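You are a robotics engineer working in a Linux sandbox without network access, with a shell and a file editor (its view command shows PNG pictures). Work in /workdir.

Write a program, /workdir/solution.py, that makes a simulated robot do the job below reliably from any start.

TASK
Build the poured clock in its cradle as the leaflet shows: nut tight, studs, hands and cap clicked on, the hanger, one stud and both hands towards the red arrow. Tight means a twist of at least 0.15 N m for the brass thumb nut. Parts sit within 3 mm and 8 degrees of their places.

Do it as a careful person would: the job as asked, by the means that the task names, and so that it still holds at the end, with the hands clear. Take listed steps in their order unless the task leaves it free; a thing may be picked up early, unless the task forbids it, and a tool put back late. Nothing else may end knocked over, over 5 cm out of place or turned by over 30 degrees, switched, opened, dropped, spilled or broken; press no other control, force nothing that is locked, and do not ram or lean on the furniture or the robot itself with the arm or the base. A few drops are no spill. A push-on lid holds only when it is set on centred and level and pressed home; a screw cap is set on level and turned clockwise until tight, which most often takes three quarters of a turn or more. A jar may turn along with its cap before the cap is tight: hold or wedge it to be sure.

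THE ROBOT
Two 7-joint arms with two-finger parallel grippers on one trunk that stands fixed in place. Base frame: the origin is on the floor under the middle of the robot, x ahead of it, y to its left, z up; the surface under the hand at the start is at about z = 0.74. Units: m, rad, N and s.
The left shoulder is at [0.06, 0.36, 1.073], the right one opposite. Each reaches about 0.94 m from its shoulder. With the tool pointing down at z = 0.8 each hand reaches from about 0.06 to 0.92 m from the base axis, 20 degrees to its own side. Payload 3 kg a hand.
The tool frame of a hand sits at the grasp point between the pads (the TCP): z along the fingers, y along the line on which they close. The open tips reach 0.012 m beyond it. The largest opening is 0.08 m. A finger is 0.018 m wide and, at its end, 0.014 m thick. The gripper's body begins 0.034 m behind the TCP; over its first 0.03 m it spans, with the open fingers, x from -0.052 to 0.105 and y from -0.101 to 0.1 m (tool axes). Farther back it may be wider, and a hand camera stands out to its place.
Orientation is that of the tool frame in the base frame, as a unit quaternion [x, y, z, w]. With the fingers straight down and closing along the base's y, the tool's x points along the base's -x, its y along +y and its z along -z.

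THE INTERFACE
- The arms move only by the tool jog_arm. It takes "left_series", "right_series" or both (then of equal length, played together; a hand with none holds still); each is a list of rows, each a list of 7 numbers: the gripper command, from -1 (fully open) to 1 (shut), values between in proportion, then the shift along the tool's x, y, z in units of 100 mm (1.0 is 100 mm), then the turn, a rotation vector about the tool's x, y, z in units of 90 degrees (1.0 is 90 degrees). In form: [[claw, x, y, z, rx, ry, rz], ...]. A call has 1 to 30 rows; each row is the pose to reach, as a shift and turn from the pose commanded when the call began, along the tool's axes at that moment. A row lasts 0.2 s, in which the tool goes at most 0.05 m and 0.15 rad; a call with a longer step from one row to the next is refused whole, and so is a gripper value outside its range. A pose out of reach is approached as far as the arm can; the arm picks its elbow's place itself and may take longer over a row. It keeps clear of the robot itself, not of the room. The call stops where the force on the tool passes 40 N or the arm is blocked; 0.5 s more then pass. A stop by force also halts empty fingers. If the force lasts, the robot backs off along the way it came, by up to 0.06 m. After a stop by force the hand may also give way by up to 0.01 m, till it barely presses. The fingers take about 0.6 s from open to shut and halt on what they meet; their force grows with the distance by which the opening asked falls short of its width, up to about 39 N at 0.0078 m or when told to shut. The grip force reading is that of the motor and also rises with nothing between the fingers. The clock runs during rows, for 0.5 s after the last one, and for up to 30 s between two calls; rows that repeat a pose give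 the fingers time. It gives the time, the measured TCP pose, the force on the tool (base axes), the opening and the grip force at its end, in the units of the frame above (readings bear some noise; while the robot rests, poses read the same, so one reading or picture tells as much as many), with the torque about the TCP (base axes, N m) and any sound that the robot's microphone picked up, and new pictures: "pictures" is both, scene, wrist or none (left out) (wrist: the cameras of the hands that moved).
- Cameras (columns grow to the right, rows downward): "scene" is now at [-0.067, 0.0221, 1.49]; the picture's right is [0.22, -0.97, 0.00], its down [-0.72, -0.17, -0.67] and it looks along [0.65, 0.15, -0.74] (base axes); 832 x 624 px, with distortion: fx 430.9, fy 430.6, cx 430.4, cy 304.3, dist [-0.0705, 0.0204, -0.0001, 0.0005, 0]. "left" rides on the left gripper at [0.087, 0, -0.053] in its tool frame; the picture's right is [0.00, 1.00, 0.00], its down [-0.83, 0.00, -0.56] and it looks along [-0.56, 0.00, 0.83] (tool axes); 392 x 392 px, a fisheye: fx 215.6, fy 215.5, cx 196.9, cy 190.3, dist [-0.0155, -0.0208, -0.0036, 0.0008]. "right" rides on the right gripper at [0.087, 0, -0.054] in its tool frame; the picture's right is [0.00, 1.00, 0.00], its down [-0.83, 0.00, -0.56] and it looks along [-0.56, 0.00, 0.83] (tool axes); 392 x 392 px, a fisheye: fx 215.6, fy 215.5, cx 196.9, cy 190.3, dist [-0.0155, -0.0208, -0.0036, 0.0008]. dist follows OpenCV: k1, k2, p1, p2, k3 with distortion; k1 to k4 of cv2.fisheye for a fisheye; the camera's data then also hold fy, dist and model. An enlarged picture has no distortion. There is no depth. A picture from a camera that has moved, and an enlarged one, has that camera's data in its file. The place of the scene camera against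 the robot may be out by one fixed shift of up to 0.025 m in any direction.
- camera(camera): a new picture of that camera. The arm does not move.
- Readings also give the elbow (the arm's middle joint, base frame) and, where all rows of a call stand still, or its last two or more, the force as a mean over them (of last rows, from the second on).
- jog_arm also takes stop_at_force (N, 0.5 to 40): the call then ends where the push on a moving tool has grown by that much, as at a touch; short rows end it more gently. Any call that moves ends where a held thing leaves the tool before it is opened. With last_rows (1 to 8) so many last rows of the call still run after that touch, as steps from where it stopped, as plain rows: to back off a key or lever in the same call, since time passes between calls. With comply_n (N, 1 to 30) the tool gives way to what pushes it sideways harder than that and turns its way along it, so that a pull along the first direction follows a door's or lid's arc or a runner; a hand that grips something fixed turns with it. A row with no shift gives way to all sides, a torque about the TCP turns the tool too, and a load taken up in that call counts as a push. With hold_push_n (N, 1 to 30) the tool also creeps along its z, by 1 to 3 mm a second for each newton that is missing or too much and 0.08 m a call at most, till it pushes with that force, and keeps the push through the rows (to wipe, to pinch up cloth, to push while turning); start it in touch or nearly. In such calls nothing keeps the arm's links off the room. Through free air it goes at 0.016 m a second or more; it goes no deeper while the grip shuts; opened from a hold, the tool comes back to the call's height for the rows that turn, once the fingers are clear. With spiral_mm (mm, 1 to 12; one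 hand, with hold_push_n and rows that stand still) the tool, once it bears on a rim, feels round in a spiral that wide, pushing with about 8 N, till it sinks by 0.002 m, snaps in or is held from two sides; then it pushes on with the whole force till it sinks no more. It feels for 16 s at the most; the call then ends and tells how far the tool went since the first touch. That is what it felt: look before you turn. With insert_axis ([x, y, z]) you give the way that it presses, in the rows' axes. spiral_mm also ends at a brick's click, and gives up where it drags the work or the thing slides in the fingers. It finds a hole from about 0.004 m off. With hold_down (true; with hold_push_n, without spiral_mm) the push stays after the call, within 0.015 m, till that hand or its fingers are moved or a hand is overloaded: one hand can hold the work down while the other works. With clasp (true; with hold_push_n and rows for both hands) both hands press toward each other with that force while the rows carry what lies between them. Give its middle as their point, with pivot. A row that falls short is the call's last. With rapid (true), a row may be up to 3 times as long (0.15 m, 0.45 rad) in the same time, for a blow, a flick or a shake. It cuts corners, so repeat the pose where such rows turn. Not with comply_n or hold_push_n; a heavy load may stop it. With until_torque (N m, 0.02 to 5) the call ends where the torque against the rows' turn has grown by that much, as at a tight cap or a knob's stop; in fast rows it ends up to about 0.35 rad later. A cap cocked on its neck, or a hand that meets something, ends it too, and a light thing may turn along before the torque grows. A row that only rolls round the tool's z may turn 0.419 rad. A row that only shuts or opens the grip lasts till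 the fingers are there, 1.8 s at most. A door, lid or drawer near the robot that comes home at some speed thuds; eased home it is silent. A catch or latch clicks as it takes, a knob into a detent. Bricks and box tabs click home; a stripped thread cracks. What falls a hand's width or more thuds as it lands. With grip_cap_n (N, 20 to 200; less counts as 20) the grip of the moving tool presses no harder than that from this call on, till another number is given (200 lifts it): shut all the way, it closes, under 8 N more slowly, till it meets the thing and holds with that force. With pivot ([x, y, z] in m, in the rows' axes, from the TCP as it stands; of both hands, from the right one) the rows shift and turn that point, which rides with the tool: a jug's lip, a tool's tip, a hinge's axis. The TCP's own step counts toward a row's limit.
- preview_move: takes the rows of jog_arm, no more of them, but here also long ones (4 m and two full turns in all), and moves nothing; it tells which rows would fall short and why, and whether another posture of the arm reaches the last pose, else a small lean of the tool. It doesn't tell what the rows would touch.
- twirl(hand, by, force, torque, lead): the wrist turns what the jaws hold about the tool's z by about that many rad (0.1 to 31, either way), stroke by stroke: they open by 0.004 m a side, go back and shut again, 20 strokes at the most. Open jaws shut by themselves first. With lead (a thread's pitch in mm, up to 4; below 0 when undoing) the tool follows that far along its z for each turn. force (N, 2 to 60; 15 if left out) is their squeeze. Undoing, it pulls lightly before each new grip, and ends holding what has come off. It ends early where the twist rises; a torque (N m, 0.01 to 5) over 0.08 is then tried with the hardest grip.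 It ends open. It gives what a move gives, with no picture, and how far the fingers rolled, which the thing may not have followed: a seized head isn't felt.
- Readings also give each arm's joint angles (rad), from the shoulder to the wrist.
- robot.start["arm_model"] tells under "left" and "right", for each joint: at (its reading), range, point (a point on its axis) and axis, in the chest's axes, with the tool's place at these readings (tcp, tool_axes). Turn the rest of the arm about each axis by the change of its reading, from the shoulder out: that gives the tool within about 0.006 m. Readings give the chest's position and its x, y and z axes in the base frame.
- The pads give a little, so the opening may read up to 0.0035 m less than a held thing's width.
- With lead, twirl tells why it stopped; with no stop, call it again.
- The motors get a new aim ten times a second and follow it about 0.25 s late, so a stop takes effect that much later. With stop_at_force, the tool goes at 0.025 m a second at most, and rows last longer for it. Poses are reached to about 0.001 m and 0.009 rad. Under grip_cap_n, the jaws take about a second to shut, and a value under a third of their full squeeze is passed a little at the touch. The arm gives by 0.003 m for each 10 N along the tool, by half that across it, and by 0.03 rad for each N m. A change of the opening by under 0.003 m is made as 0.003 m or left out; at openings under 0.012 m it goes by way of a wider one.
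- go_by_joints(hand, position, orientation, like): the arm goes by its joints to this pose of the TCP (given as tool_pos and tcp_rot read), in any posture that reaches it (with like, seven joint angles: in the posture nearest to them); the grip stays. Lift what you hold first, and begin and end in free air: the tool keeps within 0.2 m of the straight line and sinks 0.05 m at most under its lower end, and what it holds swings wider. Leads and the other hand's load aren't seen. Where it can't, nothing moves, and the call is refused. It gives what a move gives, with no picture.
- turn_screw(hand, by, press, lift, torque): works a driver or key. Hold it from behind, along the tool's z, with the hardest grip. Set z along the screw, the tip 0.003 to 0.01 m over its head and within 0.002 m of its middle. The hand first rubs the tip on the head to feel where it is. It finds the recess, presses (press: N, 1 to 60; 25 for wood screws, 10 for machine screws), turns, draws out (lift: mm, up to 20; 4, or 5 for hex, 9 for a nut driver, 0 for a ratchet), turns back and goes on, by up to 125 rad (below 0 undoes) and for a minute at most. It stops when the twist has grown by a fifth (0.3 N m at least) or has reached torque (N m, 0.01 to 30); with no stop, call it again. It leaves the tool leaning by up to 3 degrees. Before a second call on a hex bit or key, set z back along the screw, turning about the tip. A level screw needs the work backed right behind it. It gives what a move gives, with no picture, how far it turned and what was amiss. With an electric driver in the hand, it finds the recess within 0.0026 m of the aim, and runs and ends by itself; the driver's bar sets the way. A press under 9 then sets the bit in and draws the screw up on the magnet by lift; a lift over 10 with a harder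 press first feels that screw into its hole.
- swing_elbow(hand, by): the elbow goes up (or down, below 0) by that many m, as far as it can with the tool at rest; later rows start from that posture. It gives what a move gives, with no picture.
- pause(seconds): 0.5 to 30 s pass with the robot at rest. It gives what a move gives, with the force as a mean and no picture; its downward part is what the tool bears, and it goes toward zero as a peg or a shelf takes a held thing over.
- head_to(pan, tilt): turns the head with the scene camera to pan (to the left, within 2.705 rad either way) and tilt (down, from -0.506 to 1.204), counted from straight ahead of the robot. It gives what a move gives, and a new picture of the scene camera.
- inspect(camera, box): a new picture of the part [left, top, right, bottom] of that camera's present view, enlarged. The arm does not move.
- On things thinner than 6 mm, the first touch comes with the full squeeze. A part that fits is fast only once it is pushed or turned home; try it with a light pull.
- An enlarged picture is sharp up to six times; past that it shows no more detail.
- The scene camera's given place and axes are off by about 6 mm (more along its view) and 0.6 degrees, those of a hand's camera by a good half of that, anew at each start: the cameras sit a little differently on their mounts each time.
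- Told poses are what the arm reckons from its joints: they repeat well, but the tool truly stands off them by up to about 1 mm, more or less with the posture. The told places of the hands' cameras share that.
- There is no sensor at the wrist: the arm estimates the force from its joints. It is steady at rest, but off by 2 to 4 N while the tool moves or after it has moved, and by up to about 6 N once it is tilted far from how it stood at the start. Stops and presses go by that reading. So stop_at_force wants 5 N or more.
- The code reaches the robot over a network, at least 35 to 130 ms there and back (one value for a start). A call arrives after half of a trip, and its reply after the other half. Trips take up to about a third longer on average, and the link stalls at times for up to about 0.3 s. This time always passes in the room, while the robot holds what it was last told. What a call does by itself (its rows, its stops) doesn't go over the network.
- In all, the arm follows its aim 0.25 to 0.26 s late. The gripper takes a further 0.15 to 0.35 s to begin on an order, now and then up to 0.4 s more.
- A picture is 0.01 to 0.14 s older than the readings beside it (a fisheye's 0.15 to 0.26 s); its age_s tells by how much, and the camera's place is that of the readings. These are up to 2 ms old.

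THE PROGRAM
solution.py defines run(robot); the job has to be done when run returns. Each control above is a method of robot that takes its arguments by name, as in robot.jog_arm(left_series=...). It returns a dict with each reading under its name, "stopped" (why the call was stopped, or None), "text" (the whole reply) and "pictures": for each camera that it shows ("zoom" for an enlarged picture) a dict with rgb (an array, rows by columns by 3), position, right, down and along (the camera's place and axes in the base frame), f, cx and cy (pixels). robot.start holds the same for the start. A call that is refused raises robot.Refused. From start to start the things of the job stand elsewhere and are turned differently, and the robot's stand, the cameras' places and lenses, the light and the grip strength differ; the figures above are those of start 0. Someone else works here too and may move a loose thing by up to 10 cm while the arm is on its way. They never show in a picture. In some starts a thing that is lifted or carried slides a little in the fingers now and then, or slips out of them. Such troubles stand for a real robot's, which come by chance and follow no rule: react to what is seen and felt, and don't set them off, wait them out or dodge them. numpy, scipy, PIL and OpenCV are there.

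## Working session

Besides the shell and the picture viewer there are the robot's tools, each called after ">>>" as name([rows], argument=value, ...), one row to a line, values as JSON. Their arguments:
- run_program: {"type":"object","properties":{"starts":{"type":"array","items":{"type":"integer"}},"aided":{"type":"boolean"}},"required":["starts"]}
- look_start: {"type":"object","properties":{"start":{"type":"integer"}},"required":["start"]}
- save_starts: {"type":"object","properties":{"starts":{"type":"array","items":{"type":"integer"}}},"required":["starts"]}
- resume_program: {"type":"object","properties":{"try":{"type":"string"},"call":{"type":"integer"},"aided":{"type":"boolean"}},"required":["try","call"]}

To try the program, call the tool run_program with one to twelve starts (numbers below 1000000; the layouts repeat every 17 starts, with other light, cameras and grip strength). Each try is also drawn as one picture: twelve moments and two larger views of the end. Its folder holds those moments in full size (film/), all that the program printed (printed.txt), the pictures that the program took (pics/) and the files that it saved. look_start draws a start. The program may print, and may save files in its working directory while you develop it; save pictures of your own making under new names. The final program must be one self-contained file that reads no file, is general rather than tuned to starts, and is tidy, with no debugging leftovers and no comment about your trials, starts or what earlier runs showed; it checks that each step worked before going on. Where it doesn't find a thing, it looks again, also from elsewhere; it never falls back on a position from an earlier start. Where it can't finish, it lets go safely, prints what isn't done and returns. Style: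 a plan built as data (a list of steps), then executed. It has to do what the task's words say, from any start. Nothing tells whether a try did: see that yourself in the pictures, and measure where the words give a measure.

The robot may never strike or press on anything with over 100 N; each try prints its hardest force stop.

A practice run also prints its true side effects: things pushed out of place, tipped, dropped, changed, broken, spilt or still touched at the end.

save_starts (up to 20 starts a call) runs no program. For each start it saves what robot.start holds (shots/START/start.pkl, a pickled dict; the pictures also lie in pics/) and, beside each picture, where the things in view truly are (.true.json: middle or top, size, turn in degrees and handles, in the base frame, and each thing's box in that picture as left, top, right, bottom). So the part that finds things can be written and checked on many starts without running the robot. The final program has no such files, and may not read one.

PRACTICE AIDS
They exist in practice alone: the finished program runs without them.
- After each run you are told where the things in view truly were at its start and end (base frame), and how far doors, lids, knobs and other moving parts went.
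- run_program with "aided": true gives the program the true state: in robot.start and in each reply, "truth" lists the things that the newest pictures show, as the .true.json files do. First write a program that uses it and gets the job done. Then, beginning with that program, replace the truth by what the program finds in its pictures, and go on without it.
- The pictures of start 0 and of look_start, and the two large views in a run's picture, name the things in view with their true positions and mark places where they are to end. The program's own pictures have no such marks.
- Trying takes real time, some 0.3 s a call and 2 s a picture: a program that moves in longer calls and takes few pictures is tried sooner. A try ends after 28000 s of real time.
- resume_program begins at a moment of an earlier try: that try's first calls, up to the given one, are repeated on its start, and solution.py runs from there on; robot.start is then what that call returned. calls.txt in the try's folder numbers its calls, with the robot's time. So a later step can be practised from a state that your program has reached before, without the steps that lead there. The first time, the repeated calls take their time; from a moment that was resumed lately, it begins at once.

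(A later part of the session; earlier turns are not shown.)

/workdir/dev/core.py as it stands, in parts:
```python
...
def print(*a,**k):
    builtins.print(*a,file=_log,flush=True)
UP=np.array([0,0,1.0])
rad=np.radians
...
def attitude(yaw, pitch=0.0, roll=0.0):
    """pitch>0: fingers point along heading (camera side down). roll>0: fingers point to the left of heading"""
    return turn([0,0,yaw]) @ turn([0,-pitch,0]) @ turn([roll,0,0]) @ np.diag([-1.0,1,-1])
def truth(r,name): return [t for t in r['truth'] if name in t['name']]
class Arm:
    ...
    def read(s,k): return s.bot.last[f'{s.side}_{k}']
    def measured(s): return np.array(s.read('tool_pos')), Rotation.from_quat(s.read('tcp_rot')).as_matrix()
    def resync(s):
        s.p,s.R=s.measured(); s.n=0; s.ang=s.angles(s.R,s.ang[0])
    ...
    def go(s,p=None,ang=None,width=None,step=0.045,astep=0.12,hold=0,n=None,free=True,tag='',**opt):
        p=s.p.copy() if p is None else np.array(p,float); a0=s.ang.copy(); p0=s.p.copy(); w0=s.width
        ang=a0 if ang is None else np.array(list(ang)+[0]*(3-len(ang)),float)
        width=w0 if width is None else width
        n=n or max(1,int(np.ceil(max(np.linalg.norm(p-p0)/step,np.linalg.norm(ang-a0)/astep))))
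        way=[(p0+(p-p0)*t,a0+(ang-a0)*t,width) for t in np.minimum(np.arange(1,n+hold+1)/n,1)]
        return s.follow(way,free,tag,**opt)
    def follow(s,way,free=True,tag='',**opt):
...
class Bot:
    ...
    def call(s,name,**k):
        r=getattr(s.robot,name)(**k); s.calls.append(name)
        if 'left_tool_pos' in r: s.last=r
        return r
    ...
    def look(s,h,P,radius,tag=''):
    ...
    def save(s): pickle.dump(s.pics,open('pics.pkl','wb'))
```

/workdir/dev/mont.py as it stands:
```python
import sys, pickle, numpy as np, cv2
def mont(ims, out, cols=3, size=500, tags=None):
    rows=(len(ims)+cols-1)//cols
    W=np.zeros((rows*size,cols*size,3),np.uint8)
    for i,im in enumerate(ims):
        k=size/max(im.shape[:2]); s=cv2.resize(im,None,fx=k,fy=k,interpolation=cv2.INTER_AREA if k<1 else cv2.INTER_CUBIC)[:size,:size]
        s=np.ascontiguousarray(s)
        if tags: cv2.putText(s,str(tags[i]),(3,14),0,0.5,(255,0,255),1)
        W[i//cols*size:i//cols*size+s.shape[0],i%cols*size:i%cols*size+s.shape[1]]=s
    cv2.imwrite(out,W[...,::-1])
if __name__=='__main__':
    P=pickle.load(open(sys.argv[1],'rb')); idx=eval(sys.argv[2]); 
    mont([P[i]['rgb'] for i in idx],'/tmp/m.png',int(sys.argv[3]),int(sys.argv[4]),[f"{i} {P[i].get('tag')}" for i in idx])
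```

>>> resume_program(try="runs/008_start4", call=18, aided=true)

```text
start 4: the program ran to its end; ended at 39 s after 22 calls; force stops 0; side effects: none; picture: runs/009_start4/film.png
truly, at the start (base frame, m): clock cradle middle [0.694, 0.036, 0.763], turned 104.0 degrees; black clock movement middle [0.513, 0.298, 0.773], turned 48.0 degrees; poured clock face middle [0.676, 0.331, 0.782], turned -97.0 degrees; brass thumb nut middle [0.397, -0.166, 0.744], turned -25.0 degrees; brass hour stud middle [0.739, -0.278, 0.756], turned 111.0 degrees; brass hour stud middle [0.671, -0.357, 0.756], turned -138.0 degrees; brass hour stud middle [0.824, -0.305, 0.756], turned 127.0 degrees; brass hour stud middle [0.711, -0.239, 0.756], turned 102.0 degrees; short yellow hand middle [0.64, -0.185, 0.759], turned -90.0 degrees; long white hand middle [0.649, -0.245, 0.759], turned -90.0 degrees; red centre cap middle [0.686, -0.169, 0.753], turned -86.0 degrees; clock face board middle [0.627, 0.337, 0.759], turned -97.0 degrees; clock leaflet middle [0.947, 0.043, 0.873], turned -90.0 degrees; clock hand board middle [0.678, -0.25, 0.749], turned -90.0 degrees
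truly, at the end (base frame, m): clock cradle middle [0.694, 0.036, 0.763], turned 104.0 degrees; black clock movement middle [0.701, 0.038, 0.794], turned 104.0 degrees; poured clock face middle [0.685, 0.318, 0.782], turned -96.0 degrees; brass thumb nut middle [0.397, -0.166, 0.744], turned -25.0 degrees; brass hour stud middle [0.739, -0.278, 0.756], turned 111.0 degrees; brass hour stud middle [0.671, -0.357, 0.756], turned -138.0 degrees; brass hour stud middle [0.824, -0.305, 0.756], turned 127.0 degrees; brass hour stud middle [0.711, -0.239, 0.756], turned 102.0 degrees; short yellow hand middle [0.64, -0.185, 0.759], turned -90.0 degrees; long white hand middle [0.649, -0.245, 0.759], turned -90.0 degrees; red centre cap middle [0.686, -0.169, 0.753], turned -86.0 degrees; clock face board middle [0.627, 0.337, 0.759], turned -97.0 degrees
```

```bash
cd /workdir/dev; d=$(ls -d ../runs/* | tail -1); ./lg | grep '^\['; python3 mont.py $d/pics.pkl "range(0,10)" 5 320
```

```text
[([0.676, 0.331, 0.782], 0)]
[([0.677, 0.33, 0.784], 2)]
[([0.679, 0.328, 0.785], 4)]
[([0.68, 0.326, 0.786], 5)]
[([0.68, 0.324, 0.787], 7)]
[([0.682, 0.322, 0.788], 9)]
[([0.683, 0.32, 0.789], 11)]
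[([0.685, 0.318, 0.782], 0)]
[([0.685, 0.318, 0.782], 0)]
[([0.685, 0.318, 0.782], 0)]
[([0.685, 0.318, 0.782], 0)]
```

View /tmp/m.png

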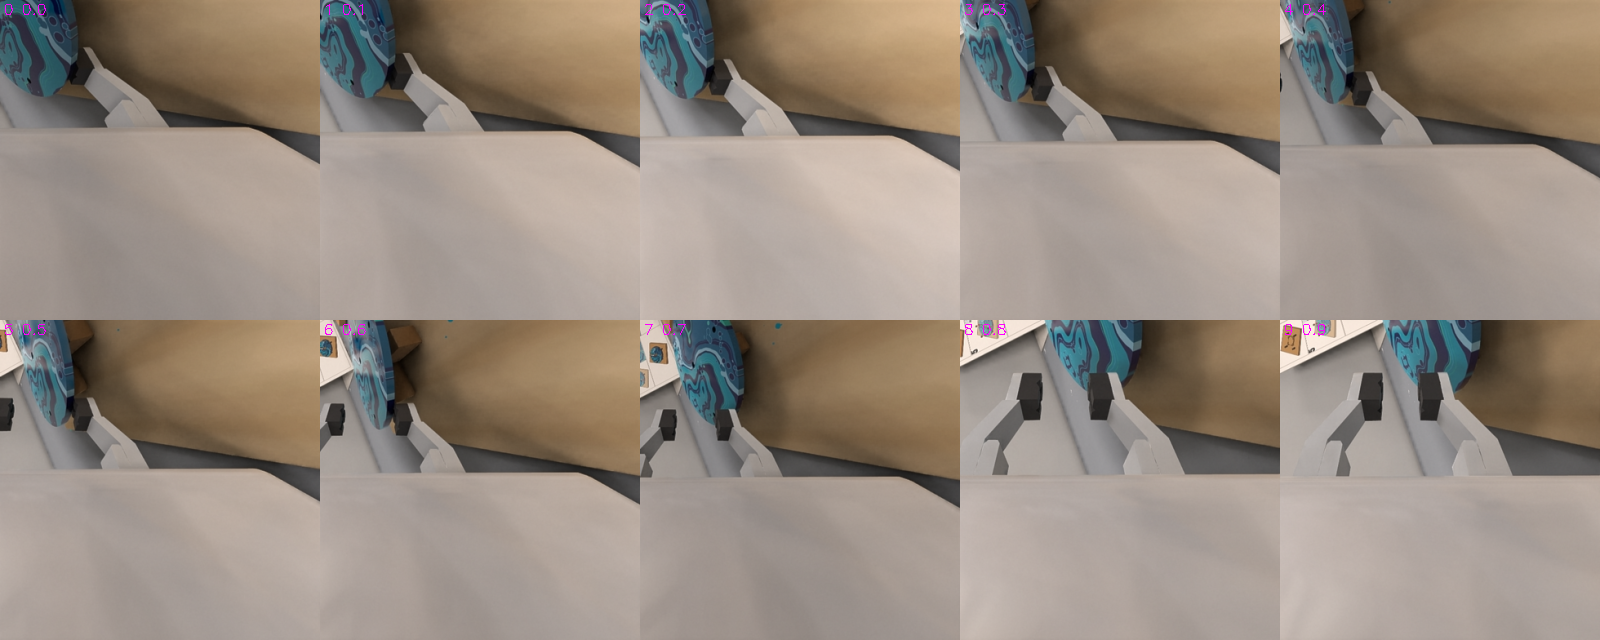

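```bash
cd /workdir/dev; cat > e6.py <<'EOF'
def vec(a): return np.array([np.cos(a),np.sin(a),0])
def att(phi,slope): return [phi+np.pi/2,0,-(np.pi/2-slope)]
def tcp(contact,phi,slope,w,depth):
    u=vec(phi); z=u*np.cos(slope)-UP*np.sin(slope); y=u*np.sin(slope)+UP*np.cos(slope)
    return contact+y*w/2+z*(depth-0.012)
def run(robot):
    b=Bot(robot); L,R=b.left,b.right; s=robot.start
    fc=np.array([0.676,0.331,0.782]); nest=np.array([0.7095,0.040,0]); hc=rad(194); hf=rad(-97)
    def show(c,tag,r=0.045):
        p=b.look('left',c,r,tag); T=[t for t in p['truth'] if 'poured' in t['name']]; print([(t['centre'],t['tilt'],t['yaw']) for t in T]); return T[0]
    try:
        phi=rad(-70); u=vec(phi)
        L.go(L.p-0.035*vec(rad(-60)),step=0.01)
        rim=np.array([fc[0],fc[1],0.779])-0.075*u
        P=tcp(rim-[0,0,0.003],phi,rad(39),0.08,0.018)
        L.go(P-0.04*u,att(phi,rad(39)),step=0.01); L.go(P,step=0.004,stop_at_force=6); show(rim,'under')
        piv=rim+0.13*u; way=[]
        for t in np.linspace(0,1,21):
            a=rad(22)*t; sl=rad(39-17*t); w=0.08+(0.013-0.08)*t
            c=piv+0.13*(-u*np.cos(a)+UP*np.sin(a))
            way.append((tcp(c,phi,sl,w,0.018),np.array(att(phi,sl)),w))
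        for k in range(3):
            L.follow(way[k*7:k*7+7]); show(L.p,'lever')
        L.go(L.p-0.003*(u*np.sin(rad(22))+UP*np.cos(rad(22))),width=0.0,hold=4,tag='clamp'); show(L.p,'clamp')
        L.go(L.p+[0,0,0.06],step=0.01,tag='lift'); L.go(None,att(phi,rad(17)),astep=0.03); show(L.p+0.07*u,'lift',0.1)
        b.call('pause',seconds=5); T=show(L.p+0.07*u,'lift',0.1)
        off=L.measured()[1].T@(np.array(T['centre'])-L.measured()[0]); print('off',off)
        b.scene=b.call('camera',camera='scene')['pictures']['scene']
        b.look('scene',fc,0.16,'stand')
        phi2=rad(-76); A=att(phi2,rad(18)); u=vec(phi2)
        L.go(np.array([nest[0],nest[1],0.87])-attitude(*A)@off,A,step=0.02,astep=0.05,tag='carry')
        L.go(np.array([nest[0],nest[1],0.826])-attitude(*A)@off,step=0.01,tag='hover'); b.look('scene',nest+[0,0,0.8],0.14,'hover'); show(nest+[0,0,0.815],'hover',0.03)
        L.go(np.array([nest[0],nest[1],0.811])-attitude(*A)@off,step=0.002,stop_at_force=5,tag='onpin'); b.look('scene',nest+[0,0,0.8],0.14,'onpin')
        p0=L.p.copy(); sl=rad(18); y=u*np.sin(sl)+UP*np.cos(sl); z=u*np.cos(sl)-UP*np.sin(sl); c0=p0-0.003*y-0.006*z
        r0=np.linalg.norm((c0-nest)[:2]); way=[]
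        for t in np.linspace(0,1,21)[1:]:
            w=min(0.08,0.008+0.072*t*1.3); sl=rad(18+20*max(0,(t-0.4)/0.6))
            c=nest-u*(r0+0.004*t); c[2]=c0[2]+(0.782-c0[2])*t
            P=tcp(c,phi2,sl,w,0.018); P[2]=max(P[2],0.752+0.1*np.cos(sl)-0.043*np.sin(sl))
            way.append((P,np.array(att(phi2,sl)),w))
        for k in range(4):
            L.follow(way[k*5:k*5+5],tag='lower'); show(L.p+0.04*u-[0,0,0.02],'lower',0.06)
        L.go(L.p-0.04*u,step=0.005); L.go(L.p+[0,0,0.1]-0.03*u); p=b.look('scene',nest+[0,0,0.8],0.14,'end'); print(truth(p,'poured'),truth(p,'movem'))
    finally: b.save()
EOF
cat core.py e6.py > ../solution.py
```

```text
(no output)
```

>>> resume_program(try="runs/008_start4", call=18, aided=true)

```text
start 4: the program ran to its end; ended at 65 s after 36 calls; force stops 0; side effects: none; picture: runs/010_start4/film.png
truly, at the start (base frame, m): clock cradle middle [0.694, 0.036, 0.763], turned 104.0 degrees; black clock movement middle [0.513, 0.298, 0.773], turned 48.0 degrees; poured clock face middle [0.676, 0.331, 0.782], turned -97.0 degrees; brass thumb nut middle [0.397, -0.166, 0.744], turned -25.0 degrees; brass hour stud middle [0.739, -0.278, 0.756], turned 111.0 degrees; brass hour stud middle [0.671, -0.357, 0.756], turned -138.0 degrees; brass hour stud middle [0.824, -0.305, 0.756], turned 127.0 degrees; brass hour stud middle [0.711, -0.239, 0.756], turned 102.0 degrees; short yellow hand middle [0.64, -0.185, 0.759], turned -90.0 degrees; long white hand middle [0.649, -0.245, 0.759], turned -90.0 degrees; red centre cap middle [0.686, -0.169, 0.753], turned -86.0 degrees; clock face board middle [0.627, 0.337, 0.759], turned -97.0 degrees; clock leaflet middle [0.947, 0.043, 0.873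], turned -90.0 degrees; clock hand board middle [0.678, -0.25, 0.749], turned -90.0 degrees
truly, at the end (base frame, m): clock cradle middle [0.694, 0.036, 0.763], turned 104.0 degrees; black clock movement middle [0.701, 0.038, 0.794], turned 104.0 degrees; poured clock face middle [0.725, 0.309, 0.781], turned -122.0 degrees; brass thumb nut middle [0.397, -0.166, 0.744], turned -25.0 degrees; brass hour stud middle [0.739, -0.278, 0.756], turned 111.0 degrees; brass hour stud middle [0.671, -0.357, 0.756], turned -138.0 degrees; brass hour stud middle [0.824, -0.305, 0.756], turned 127.0 degrees; brass hour stud middle [0.711, -0.239, 0.756], turned 102.0 degrees; short yellow hand middle [0.64, -0.185, 0.759], turned -90.0 degrees; long white hand middle [0.649, -0.245, 0.759], turned -90.0 degrees; red centre cap middle [0.686, -0.169, 0.753], turned -86.0 degrees; clock face board middle [0.627, 0.339, 0.759], turned -97.0 degrees; clock leaflet middle [0.947, 0.043, 0.873], turned -90.0 degrees
```

```bash
cd /workdir/dev; d=$(ls -d ../runs/* | tail -1); ./lg | grep -e '^\[' -e off -e stop -e clamp -e lower; python3 mont.py $d/pics.pkl "range(len(P))" 6 270
```

```text
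[([0.676, 0.331, 0.782], 0, -97.0)]
[([0.677, 0.33, 0.788], 8, -97.0)]
[([0.68, 0.324, 0.793], 17, -97.0)]
[([0.702, 0.297, 0.783], 10, -95.0)]
11 clamp l [0.6561 0.386 0.8291] e [ 0.1 -0.2 0.4] a [ 20. 0.1 -68.1] F [2.0, 1.8, -1.1] w 0.0 31.7
[([0.701, 0.297, 0.782], 0, -95.0)]
[([0.701, 0.297, 0.782], 0, -95.0)]
[([0.701, 0.297, 0.782], 0, -95.0)]
off [-0.0113 0.0735 0.1262]
[([0.701, 0.297, 0.782], 0, -95.0)]
26 lower l [0.6867 0.1326 0.8983] e [0.2 0.4 0.6] a [ 14. 0.2 -71.8] F [0.6, 1.9, -1.5] w 0.031 0.2
[([0.701, 0.297, 0.782], 0, -95.0)]
28 lower l [0.6873 0.1284 0.8741] e [-0.2 0.1 0.3] a [ 13.9 0.2 -68.6] F [0.0, 3.1, -0.6] w 0.0553 0.0
[([0.701, 0.297, 0.782], 0, -95.0)]
30 lower l [0.6893 0.1204 0.8472] e [-0.1 -0.1 -0. ] a [ 13.8 -0.1 -60.5] F [-0.8, 0.7, -0.3] w 0.0781 0.1
[([0.701, 0.297, 0.782], 0, -95.0)]
32 lower l [0.6899 0.1165 0.8098] e [-0.4 -0.3 -0. ] a [ 13.9 -0. -52.1] F [-1.1, 0.8, 2.5] w 0.0781 0.1
[([0.703, 0.295, 0.786], 24, -98.0)]
[{'name': 'poured clock face', 'centre': [0.725, 0.309, 0.781], 'yaw': -122.0, 'tilt': 20, 'foot_top_z': [0.74, 0.821]}] [{'name': 'black clock movement', 'centre': [0.701, 0.038, 0.794], 'yaw': 104.0, 'tilt': 0, 'foot_top_z': [0.77, 0.817]}]
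```

View /tmp/m.png

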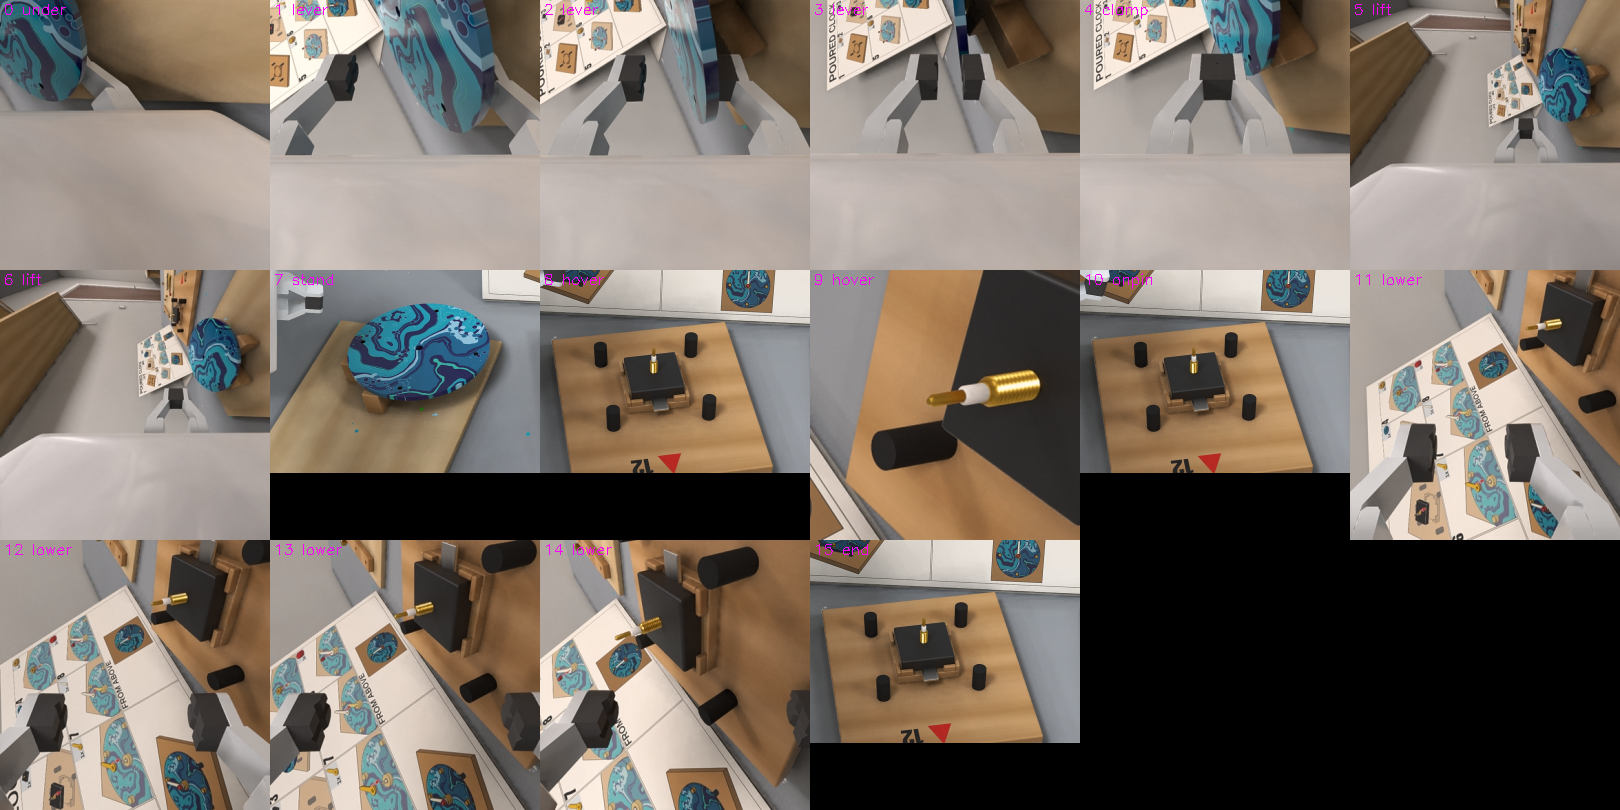

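```bash
cd /workdir/dev; python3 - <<'EOF'
s=open('e6.py').read()
a=s.index("        piv=rim+0.13*u"); b=s.index("        L.go(L.p+[0,0,0.06]")
s=s[:a]+'''        piv=rim+0.13*u; way=[]
        for t in np.linspace(0,1,13):
            a=rad(8)*t; sl=rad(39+2*t); w=0.08+(0.021-0.08)*t
            c=piv+0.13*(-u*np.cos(a)+UP*np.sin(a))
            way.append((tcp(c,phi,sl,w,0.018),np.array(att(phi,sl)),w))
        L.follow(way); show(L.p,'lever')
        L.go(width=0.0,tag='clamp'); show(L.p,'clamp')
        way=[]
        for t in np.linspace(0,1,13)[1:]:
            a=rad(8+15*t); sl=rad(41-18*t); w=(0.006+0.018*np.sin(sl-a))/np.cos(sl-a)
            c=piv+0.13*(-u*np.cos(a)+UP*np.sin(a))
            way.append((tcp(c,phi,sl,w,0.018),np.array(att(phi,sl)),0.0))
        for k in range(2):
            L.follow(way[k*6:k*6+6],tag='clamp'); show(L.p,'align')
'''+s[b:]
s=s.replace("        b.scene=","        assert L.read('grip_width')>0.003\n        b.scene=")
open('e6.py','w').write(s)
EOF
cat core.py e6.py > ../solution.py
```

```text
(no output)
```

>>> resume_program(try="runs/008_start4", call=18, aided=true)

```text
start 4: the program ran to its end; ended at 66 s after 36 calls; force stops 0; side effects: none; picture: runs/011_start4/film.png
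truly, at the start (base frame, m): clock cradle middle [0.694, 0.036, 0.763], turned 104.0 degrees; black clock movement middle [0.513, 0.298, 0.773], turned 48.0 degrees; poured clock face middle [0.676, 0.331, 0.782], turned -97.0 degrees; brass thumb nut middle [0.397, -0.166, 0.744], turned -25.0 degrees; brass hour stud middle [0.739, -0.278, 0.756], turned 111.0 degrees; brass hour stud middle [0.671, -0.357, 0.756], turned -138.0 degrees; brass hour stud middle [0.824, -0.305, 0.756], turned 127.0 degrees; brass hour stud middle [0.711, -0.239, 0.756], turned 102.0 degrees; short yellow hand middle [0.64, -0.185, 0.759], turned -90.0 degrees; long white hand middle [0.649, -0.245, 0.759], turned -90.0 degrees; red centre cap middle [0.686, -0.169, 0.753], turned -86.0 degrees; clock face board middle [0.627, 0.337, 0.759], turned -97.0 degrees; clock leaflet middle [0.947, 0.043, 0.873], turned -90.0 degrees; clock hand board middle [0.678, -0.25, 0.749], turned -90.0 degrees
truly, at the end (base frame, m): clock cradle middle [0.694, 0.036, 0.763], turned 104.0 degrees; black clock movement middle [0.701, 0.037, 0.794], turned 104.0 degrees; poured clock face middle [0.71, 0.039, 0.789], turned -104.0 degrees; brass thumb nut middle [0.397, -0.166, 0.744], turned -25.0 degrees; brass hour stud middle [0.739, -0.278, 0.756], turned 111.0 degrees; brass hour stud middle [0.671, -0.357, 0.756], turned -138.0 degrees; brass hour stud middle [0.824, -0.305, 0.756], turned 127.0 degrees; brass hour stud middle [0.711, -0.239, 0.756], turned 102.0 degrees; short yellow hand middle [0.64, -0.185, 0.759], turned -90.0 degrees; long white hand middle [0.649, -0.245, 0.759], turned -90.0 degrees; red centre cap middle [0.686, -0.169, 0.753], turned -86.0 degrees; clock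 face board middle [0.627, 0.337, 0.759], turned -97.0 degrees; clock leaflet middle [0.947, 0.043, 0.873], turned -90.0 degrees; clock hand board middle [0.678, -0.25, 0.749], turned -90.0 degrees
```

```bash
cd /workdir/dev; d=$(ls -d ../runs/* | tail -1); ./lg | grep -e '^\[' -e off -e stop -e clamp -e lower; python3 mont.py $d/pics.pkl "range(len(P))" 6 270
```

```text
[([0.676, 0.331, 0.782], 0, -97.0)]
[([0.678, 0.328, 0.789], 9, -97.0)]
7 clamp l [0.6559 0.388 0.805 ] e [ 1.2 -1.6 3.9] a [ 19.8 -0.1 -51. ] F [0.7, -1.3, 6.3] w 0.0153 47.1
[([0.679, 0.327, 0.791], 11, -98.0)]
9 clamp l [0.6551 0.388 0.8146] e [ 0.3 -1.4 -0.9] a [ 20. 0.3 -57.7] F [2.2, -3.3, 3.6] w 0.0106 46.8
[([0.679, 0.327, 0.796], 16, -98.0)]
11 clamp l [0.6558 0.3861 0.8284] e [-0.4 0.6 -1.8] a [ 20.3 -0.3 -66.2] F [1.2, 0.0, -0.7] w 0.0058 47.0
[([0.679, 0.326, 0.802], 23, -99.0)]
[([0.679, 0.325, 0.866], 18, -98.0)]
[([0.679, 0.325, 0.866], 18, -98.0)]
off [-0.0012 -0.0007 0.0694]
[([0.709, 0.04, 0.822], 19, -104.0)]
26 lower l [0.6941 0.1019 0.8318] e [-0.1 0.4 -2. ] a [ 14. -0.1 -71.8] F [-0.9, 2.6, -1.3] w 0.0311 1.2
[([0.711, 0.038, 0.803], 14, -104.0)]
28 lower l [0.6955 0.0981 0.8279] e [ 0.4 0.4 -1.6] a [ 14. 0.1 -68.4] F [-0.9, 1.8, -0.7] w 0.0553 0.5
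[([0.71, 0.039, 0.797], 8, -104.0)]
30 lower l [0.6973 0.0905 0.8231] e [ 0.2 0.6 -2. ] a [ 14.1 0.1 -60. ] F [-0.9, 1.4, 0.6] w 0.0785 0.1
[([0.71, 0.039, 0.792], 3, -104.0)]
32 lower l [0.6985 0.0871 0.8099] e [0.5 0.9 0.1] a [ 14.2 0.1 -51.9] F [2.1, 2.3, 1.3] w 0.0783 0.0
[([0.71, 0.039, 0.789], 0, -104.0)]
[{'name': 'poured clock face', 'centre': [0.71, 0.039, 0.789], 'yaw': -104.0, 'tilt': 0, 'foot_top_z': [0.786, 0.792]}] [{'name': 'black clock movement', 'centre': [0.701, 0.037, 0.794], 'yaw': 104.0, 'tilt': 0, 'foot_top_z': [0.77, 0.817]}]
```

View /tmp/m.png

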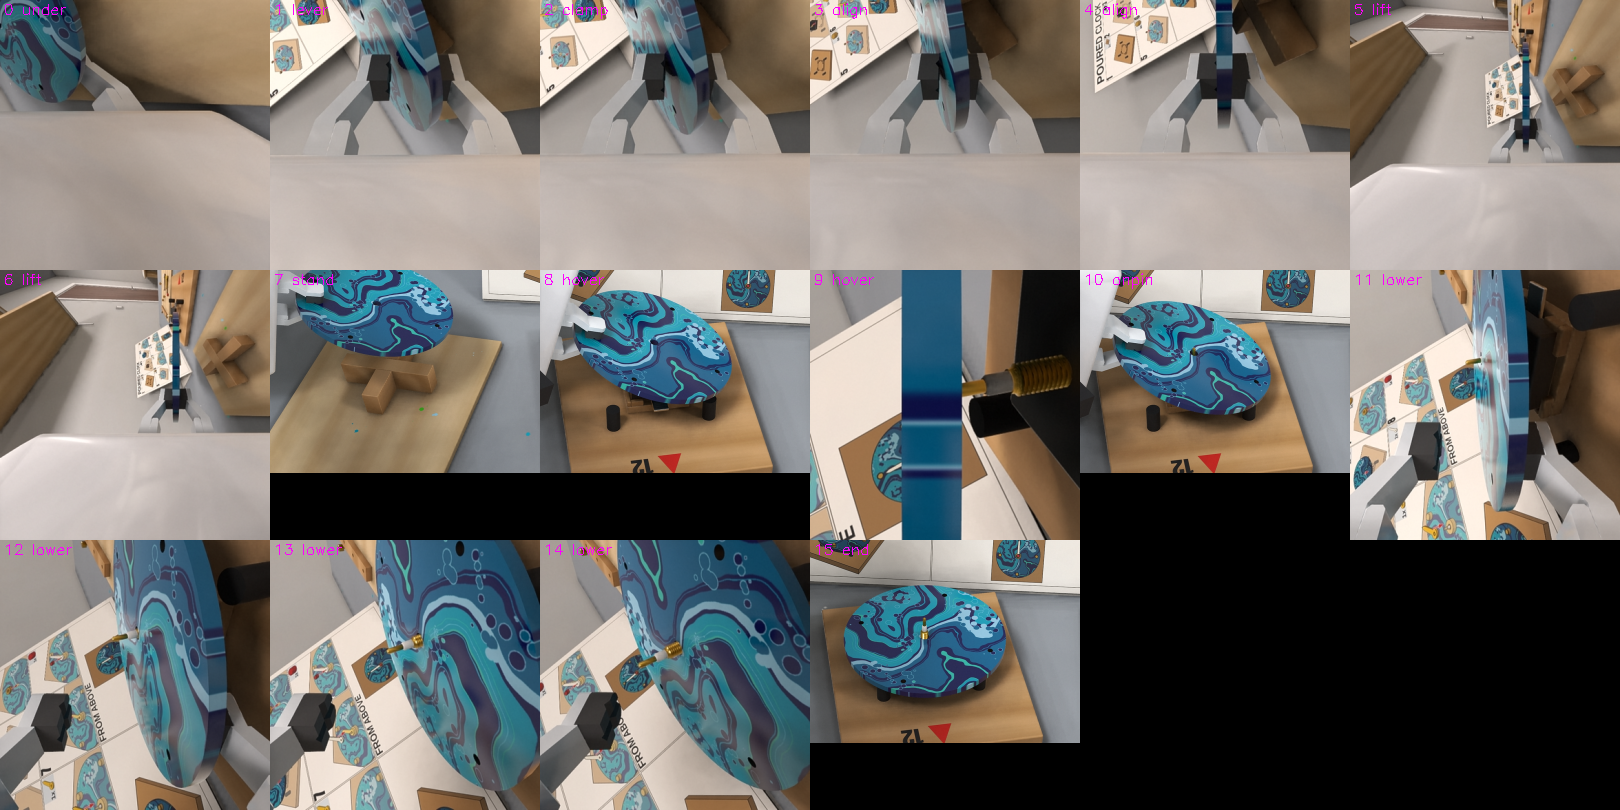

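```bash
cd /workdir/dev; cp e6.py face_ok.py
cat > e7.py <<'EOF'
def vec(a): return np.array([np.cos(a),np.sin(a),0])
def run(robot):
    b=Bot(robot); L,R=b.left,b.right; s=robot.start
    nest=np.array([0.7095,0.0395,0]); hc=rad(194)
    def show(h,c,tag,r,name):
        p=b.look(h,np.array(c),r,tag); T=[t for t in p['truth'] if name in t['name']]; print(tag,[(t['centre'],t['tilt'],t['yaw']) for t in T]); return T[0] if T else None
    def say(r): print('  ',[l for l in r['text'].split('\n') if not l.startswith(('left_','chest','head','left joints','right joints','right_joint','right_elbow'))])
    try:
        L.go([0.6,0.2,0.95],[0]); L.go(nest+[0,0,0.83],[0],0.08); L.go(nest+[0,0,0.806],step=0.01)
        L.go(nest+[0,0,0.8025],step=0.001,hold=2,free=False,tag='press')
        L.go(None,[rad(28)],astep=0.05,free=False,tag='spin'); L.go(nest+[0,0,0.86]); show('left',nest+[0,0,0.79],'spun',0.09,'poured')
        L.go([0.4,0.45,1.0],[0])
        n=np.array([0.397,-0.166,0.74])
        R.go(n+[0,0,0.08],[rad(-25+15+30)],0.045); R.go(n+[0,0,0.0135],step=0.02); R.go(width=0,tag='grip'); R.go(n+[0,0,0.12]); show('right',R.p,'held',0.025,'nut')
        R.go(nest+[0,0,0.86],[rad(100)]); R.go(nest+[0,0,0.836],step=0.02); show('right',R.p,'over',0.025,'nut')
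        R.go(nest+[0,0,0.80],step=0.001,stop_at_force=5,tag='down'); show('right',R.p,'on',0.025,'nut')
        for i in range(4):
            r=b.call('twirl',hand='right',by=6.3,force=20,torque=0.25,lead=1.25); say(r); R.resync()
            show('right',R.p,'tw',0.025,'nut'); show('right',R.p,'tw',0.09,'poured')
            if 'tight' in r['text'] or 'twist' in r['text']: break
    finally: b.save()
EOF
cat core.py e7.py > ../solution.py; tail -2 ../runs/011_start4/calls.txt
```

```text
53 65.5 s jog_arm
54 65.5 s inspect
```

>>> resume_program(try="runs/011_start4", call=54, aided=true)

```text
start 4: the program ran to its end; ended at 202 s after 30 calls; force stops 0; side effects: none; picture: runs/012_start4/film.png
truly, at the start (base frame, m): clock cradle middle [0.694, 0.036, 0.763], turned 104.0 degrees; black clock movement middle [0.513, 0.298, 0.773], turned 48.0 degrees; poured clock face middle [0.676, 0.331, 0.782], turned -97.0 degrees; brass thumb nut middle [0.397, -0.166, 0.744], turned -25.0 degrees; brass hour stud middle [0.739, -0.278, 0.756], turned 111.0 degrees; brass hour stud middle [0.671, -0.357, 0.756], turned -138.0 degrees; brass hour stud middle [0.824, -0.305, 0.756], turned 127.0 degrees; brass hour stud middle [0.711, -0.239, 0.756], turned 102.0 degrees; short yellow hand middle [0.64, -0.185, 0.759], turned -90.0 degrees; long white hand middle [0.649, -0.245, 0.759], turned -90.0 degrees; red centre cap middle [0.686, -0.169, 0.753], turned -86.0 degrees; clock face board middle [0.627, 0.337, 0.759], turned -97.0 degrees; clock leaflet middle [0.947, 0.043, 0.873], turned -90.0 degrees; clock hand board middle [0.678, -0.25, 0.749], turned -90.0 degrees
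truly, at the end (base frame, m): clock cradle middle [0.694, 0.036, 0.763], turned 104.0 degrees; black clock movement middle [0.7, 0.037, 0.794], turned 104.0 degrees; poured clock face middle [0.708, 0.039, 0.789], turned -89.0 degrees; brass thumb nut middle [0.708, 0.039, 0.798], turned 54.0 degrees; brass hour stud middle [0.739, -0.278, 0.756], turned 111.0 degrees; brass hour stud middle [0.671, -0.357, 0.756], turned -138.0 degrees; brass hour stud middle [0.711, -0.239, 0.756], turned 102.0 degrees; short yellow hand middle [0.64, -0.185, 0.759], turned -90.0 degrees; long white hand middle [0.649, -0.245, 0.759], turned -90.0 degrees; red centre cap middle [0.686, -0.169, 0.753], turned -86.0 degrees; clock leaflet middle [0.947, 0.043, 0.873], turned -90.0 degrees; clock hand board middle [0.678, -0.25, 0.749], turned -90.0 degrees; clock face board middle [0.627, 0.337, 0.759], turned -97.0 degrees
```

```bash
cd /workdir/dev; d=$(ls -d ../runs/* | tail -1); W=700 ./lg | tail -n +3; python3 mont.py $d/pics.pkl "range(len(P))" 6 270
```

```text
3 l [0.7093 0.0391 0.8062] e [-0.2 -0.4 0.2] a [-0.1 -0. 0. ] F [-0.6, 1.8, 0.7] w 0.0785 0.1
4 press l [0.7093 0.039 0.8035] e [-0.2 -0.5 1. ] a [-0.1 -0. 0. ] F [-0.1, -0.1, 2.7] w 0.0785 0.0
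5 spin l [0.7097 0.0392 0.8034] e [ 0.2 -0.3 0.9] a [28. -0. 0.] F [1.5, 1.3, 2.3] w 0.0785 0.0
6 l [0.7092 0.0396 0.859 ] e [-0.3 0.1 -1. ] a [28. -0.1 0.1] F [-1.1, -0.1, -1.6] w 0.0785 0.1
spun [([0.71, 0.039, 0.789], 0, -83.0)]
8 l [0.4005 0.4499 0.9991] e [ 0.5 -0.1 -0.9] a [0.3 0.2 0.1] F [-0.1, 0.5, 1.2] w 0.0785 0.1
9 r [ 0.3965 -0.1662 0.8197] e [-0.5 -0.2 -0.3] a [20. 0.1 0.1] F [0.6, 0.5, -1.1] w 0.045 0.1
10 r [ 0.3963 -0.1664 0.7537] e [-0.7 -0.4 0.2] a [19.9 -0.1 0. ] F [0.1, 0.1, 0.6] w 0.045 0.1
11 grip r [ 0.3964 -0.1666 0.7536] e [-0.4 -0.5 0. ] a [20. -0.1 0. ] F [-0.4, 0.3, 0.0] w 0.0214 47.2
12 r [ 0.3962 -0.1663 0.8599] e [-0.8 -0.3 -0.1] a [19.9 -0.1 0. ] F [0.3, 0.4, -2.2] w 0.0214 46.5
held [([0.397, -0.166, 0.851], 0, -25.0)]
14 r [0.7098 0.0395 0.86 ] e [ 0.3 -0. 0. ] a [100. 0.1 0.2] F [-0.4, -0.7, -1.1] w 0.0214 46.8
15 r [0.7097 0.0393 0.8357] e [ 0.2 -0.2 -0.3] a [100. 0.1 0.1] F [0.3, 0.1, -0.5] w 0.0214 47.9
over [([0.709, 0.04, 0.826], 0, 55.0)]
17 down r [0.71 0.0391 0.8107] e [ 0.5 -0.4 4.7] a [100. 0. 0.2] F [1.1, -0.1, 0.3] w 0.0214 47.2 stopped in row 27 (right hand): touch
on [([0.709, 0.04, 0.801], 0, 55.0)]
 ['time: 116.2', 'right_tool_pos: [0.709, 0.04, 0.8096]', 'right_tcp_rot: [0.644, 0.765, 0.0, -0.001]', 'right_ft_force: [0.9, 0.3, -1.5]', 'right_mean force: [0.85, 0.24, -1.39]', 'right_moment: [-0.03, 0.07, -0.06]', 'right_grip_width: 0.0349', 'right_grip_force: 0.2', 'fingers rolled: 6.283', 'strokes: 3']
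tw [([0.709, 0.04, 0.8], 0, 55.0)]
tw [([0.709, 0.041, 0.789], 0, -87.0)]
 ['time: 144.7', 'right_tool_pos: [0.7094, 0.039, 0.8088]', 'right_tcp_rot: [0.645, 0.764, 0.002, -0.003]', 'right_ft_force: [0.0, -0.8, 0.0]', 'right_mean force: [-0.12, -1.01, 0.16]', 'right_moment: [0.05, -0.03, 0.05]', 'right_grip_width: 0.0349', 'right_grip_force: 0.1', 'fingers rolled: 6.283', 'strokes: 3']
tw [([0.709, 0.04, 0.8], 0, 55.0)]
tw [([0.709, 0.04, 0.789], 0, -89.0)]
 ['time: 172.9', 'right_tool_pos: [0.7081, 0.0397, 0.808]', 'right_tcp_rot: [0.647, 0.762, 0.004, -0.001]', 'right_ft_force: [1.4, 0.7, -0.2]', 'right_mean force: [1.46, 0.81, -0.27]', 'right_moment: [-0.23, 0.15, -0.01]', 'right_grip_width: 0.0349', 'right_grip_force: 0.1', 'fingers rolled: 6.283', 'strokes: 3']
tw [([0.708, 0.04, 0.799], 0, 55.0)]
tw [([0.708, 0.041, 0.789], 0, -89.0)]
 ['time: 201.6', 'right_tool_pos: [0.7083, 0.0388, 0.8076]', 'right_tcp_rot: [0.649, 0.76, 0.002, -0.002]', 'right_ft_force: [0.0, 0.0, -1.6]', 'right_mean force: [0.52, 0.23, -1.69]', 'right_moment: [-0.01, 0.06, -0.08]', 'right_grip_width: 0.0349', 'right_grip_force: 0.1', 'fingers rolled: 6.283', 'strokes: 3']
tw [([0.708, 0.039, 0.798], 0, 54.0)]
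tw [([0.708, 0.039, 0.789], 0, -89.0)]
```

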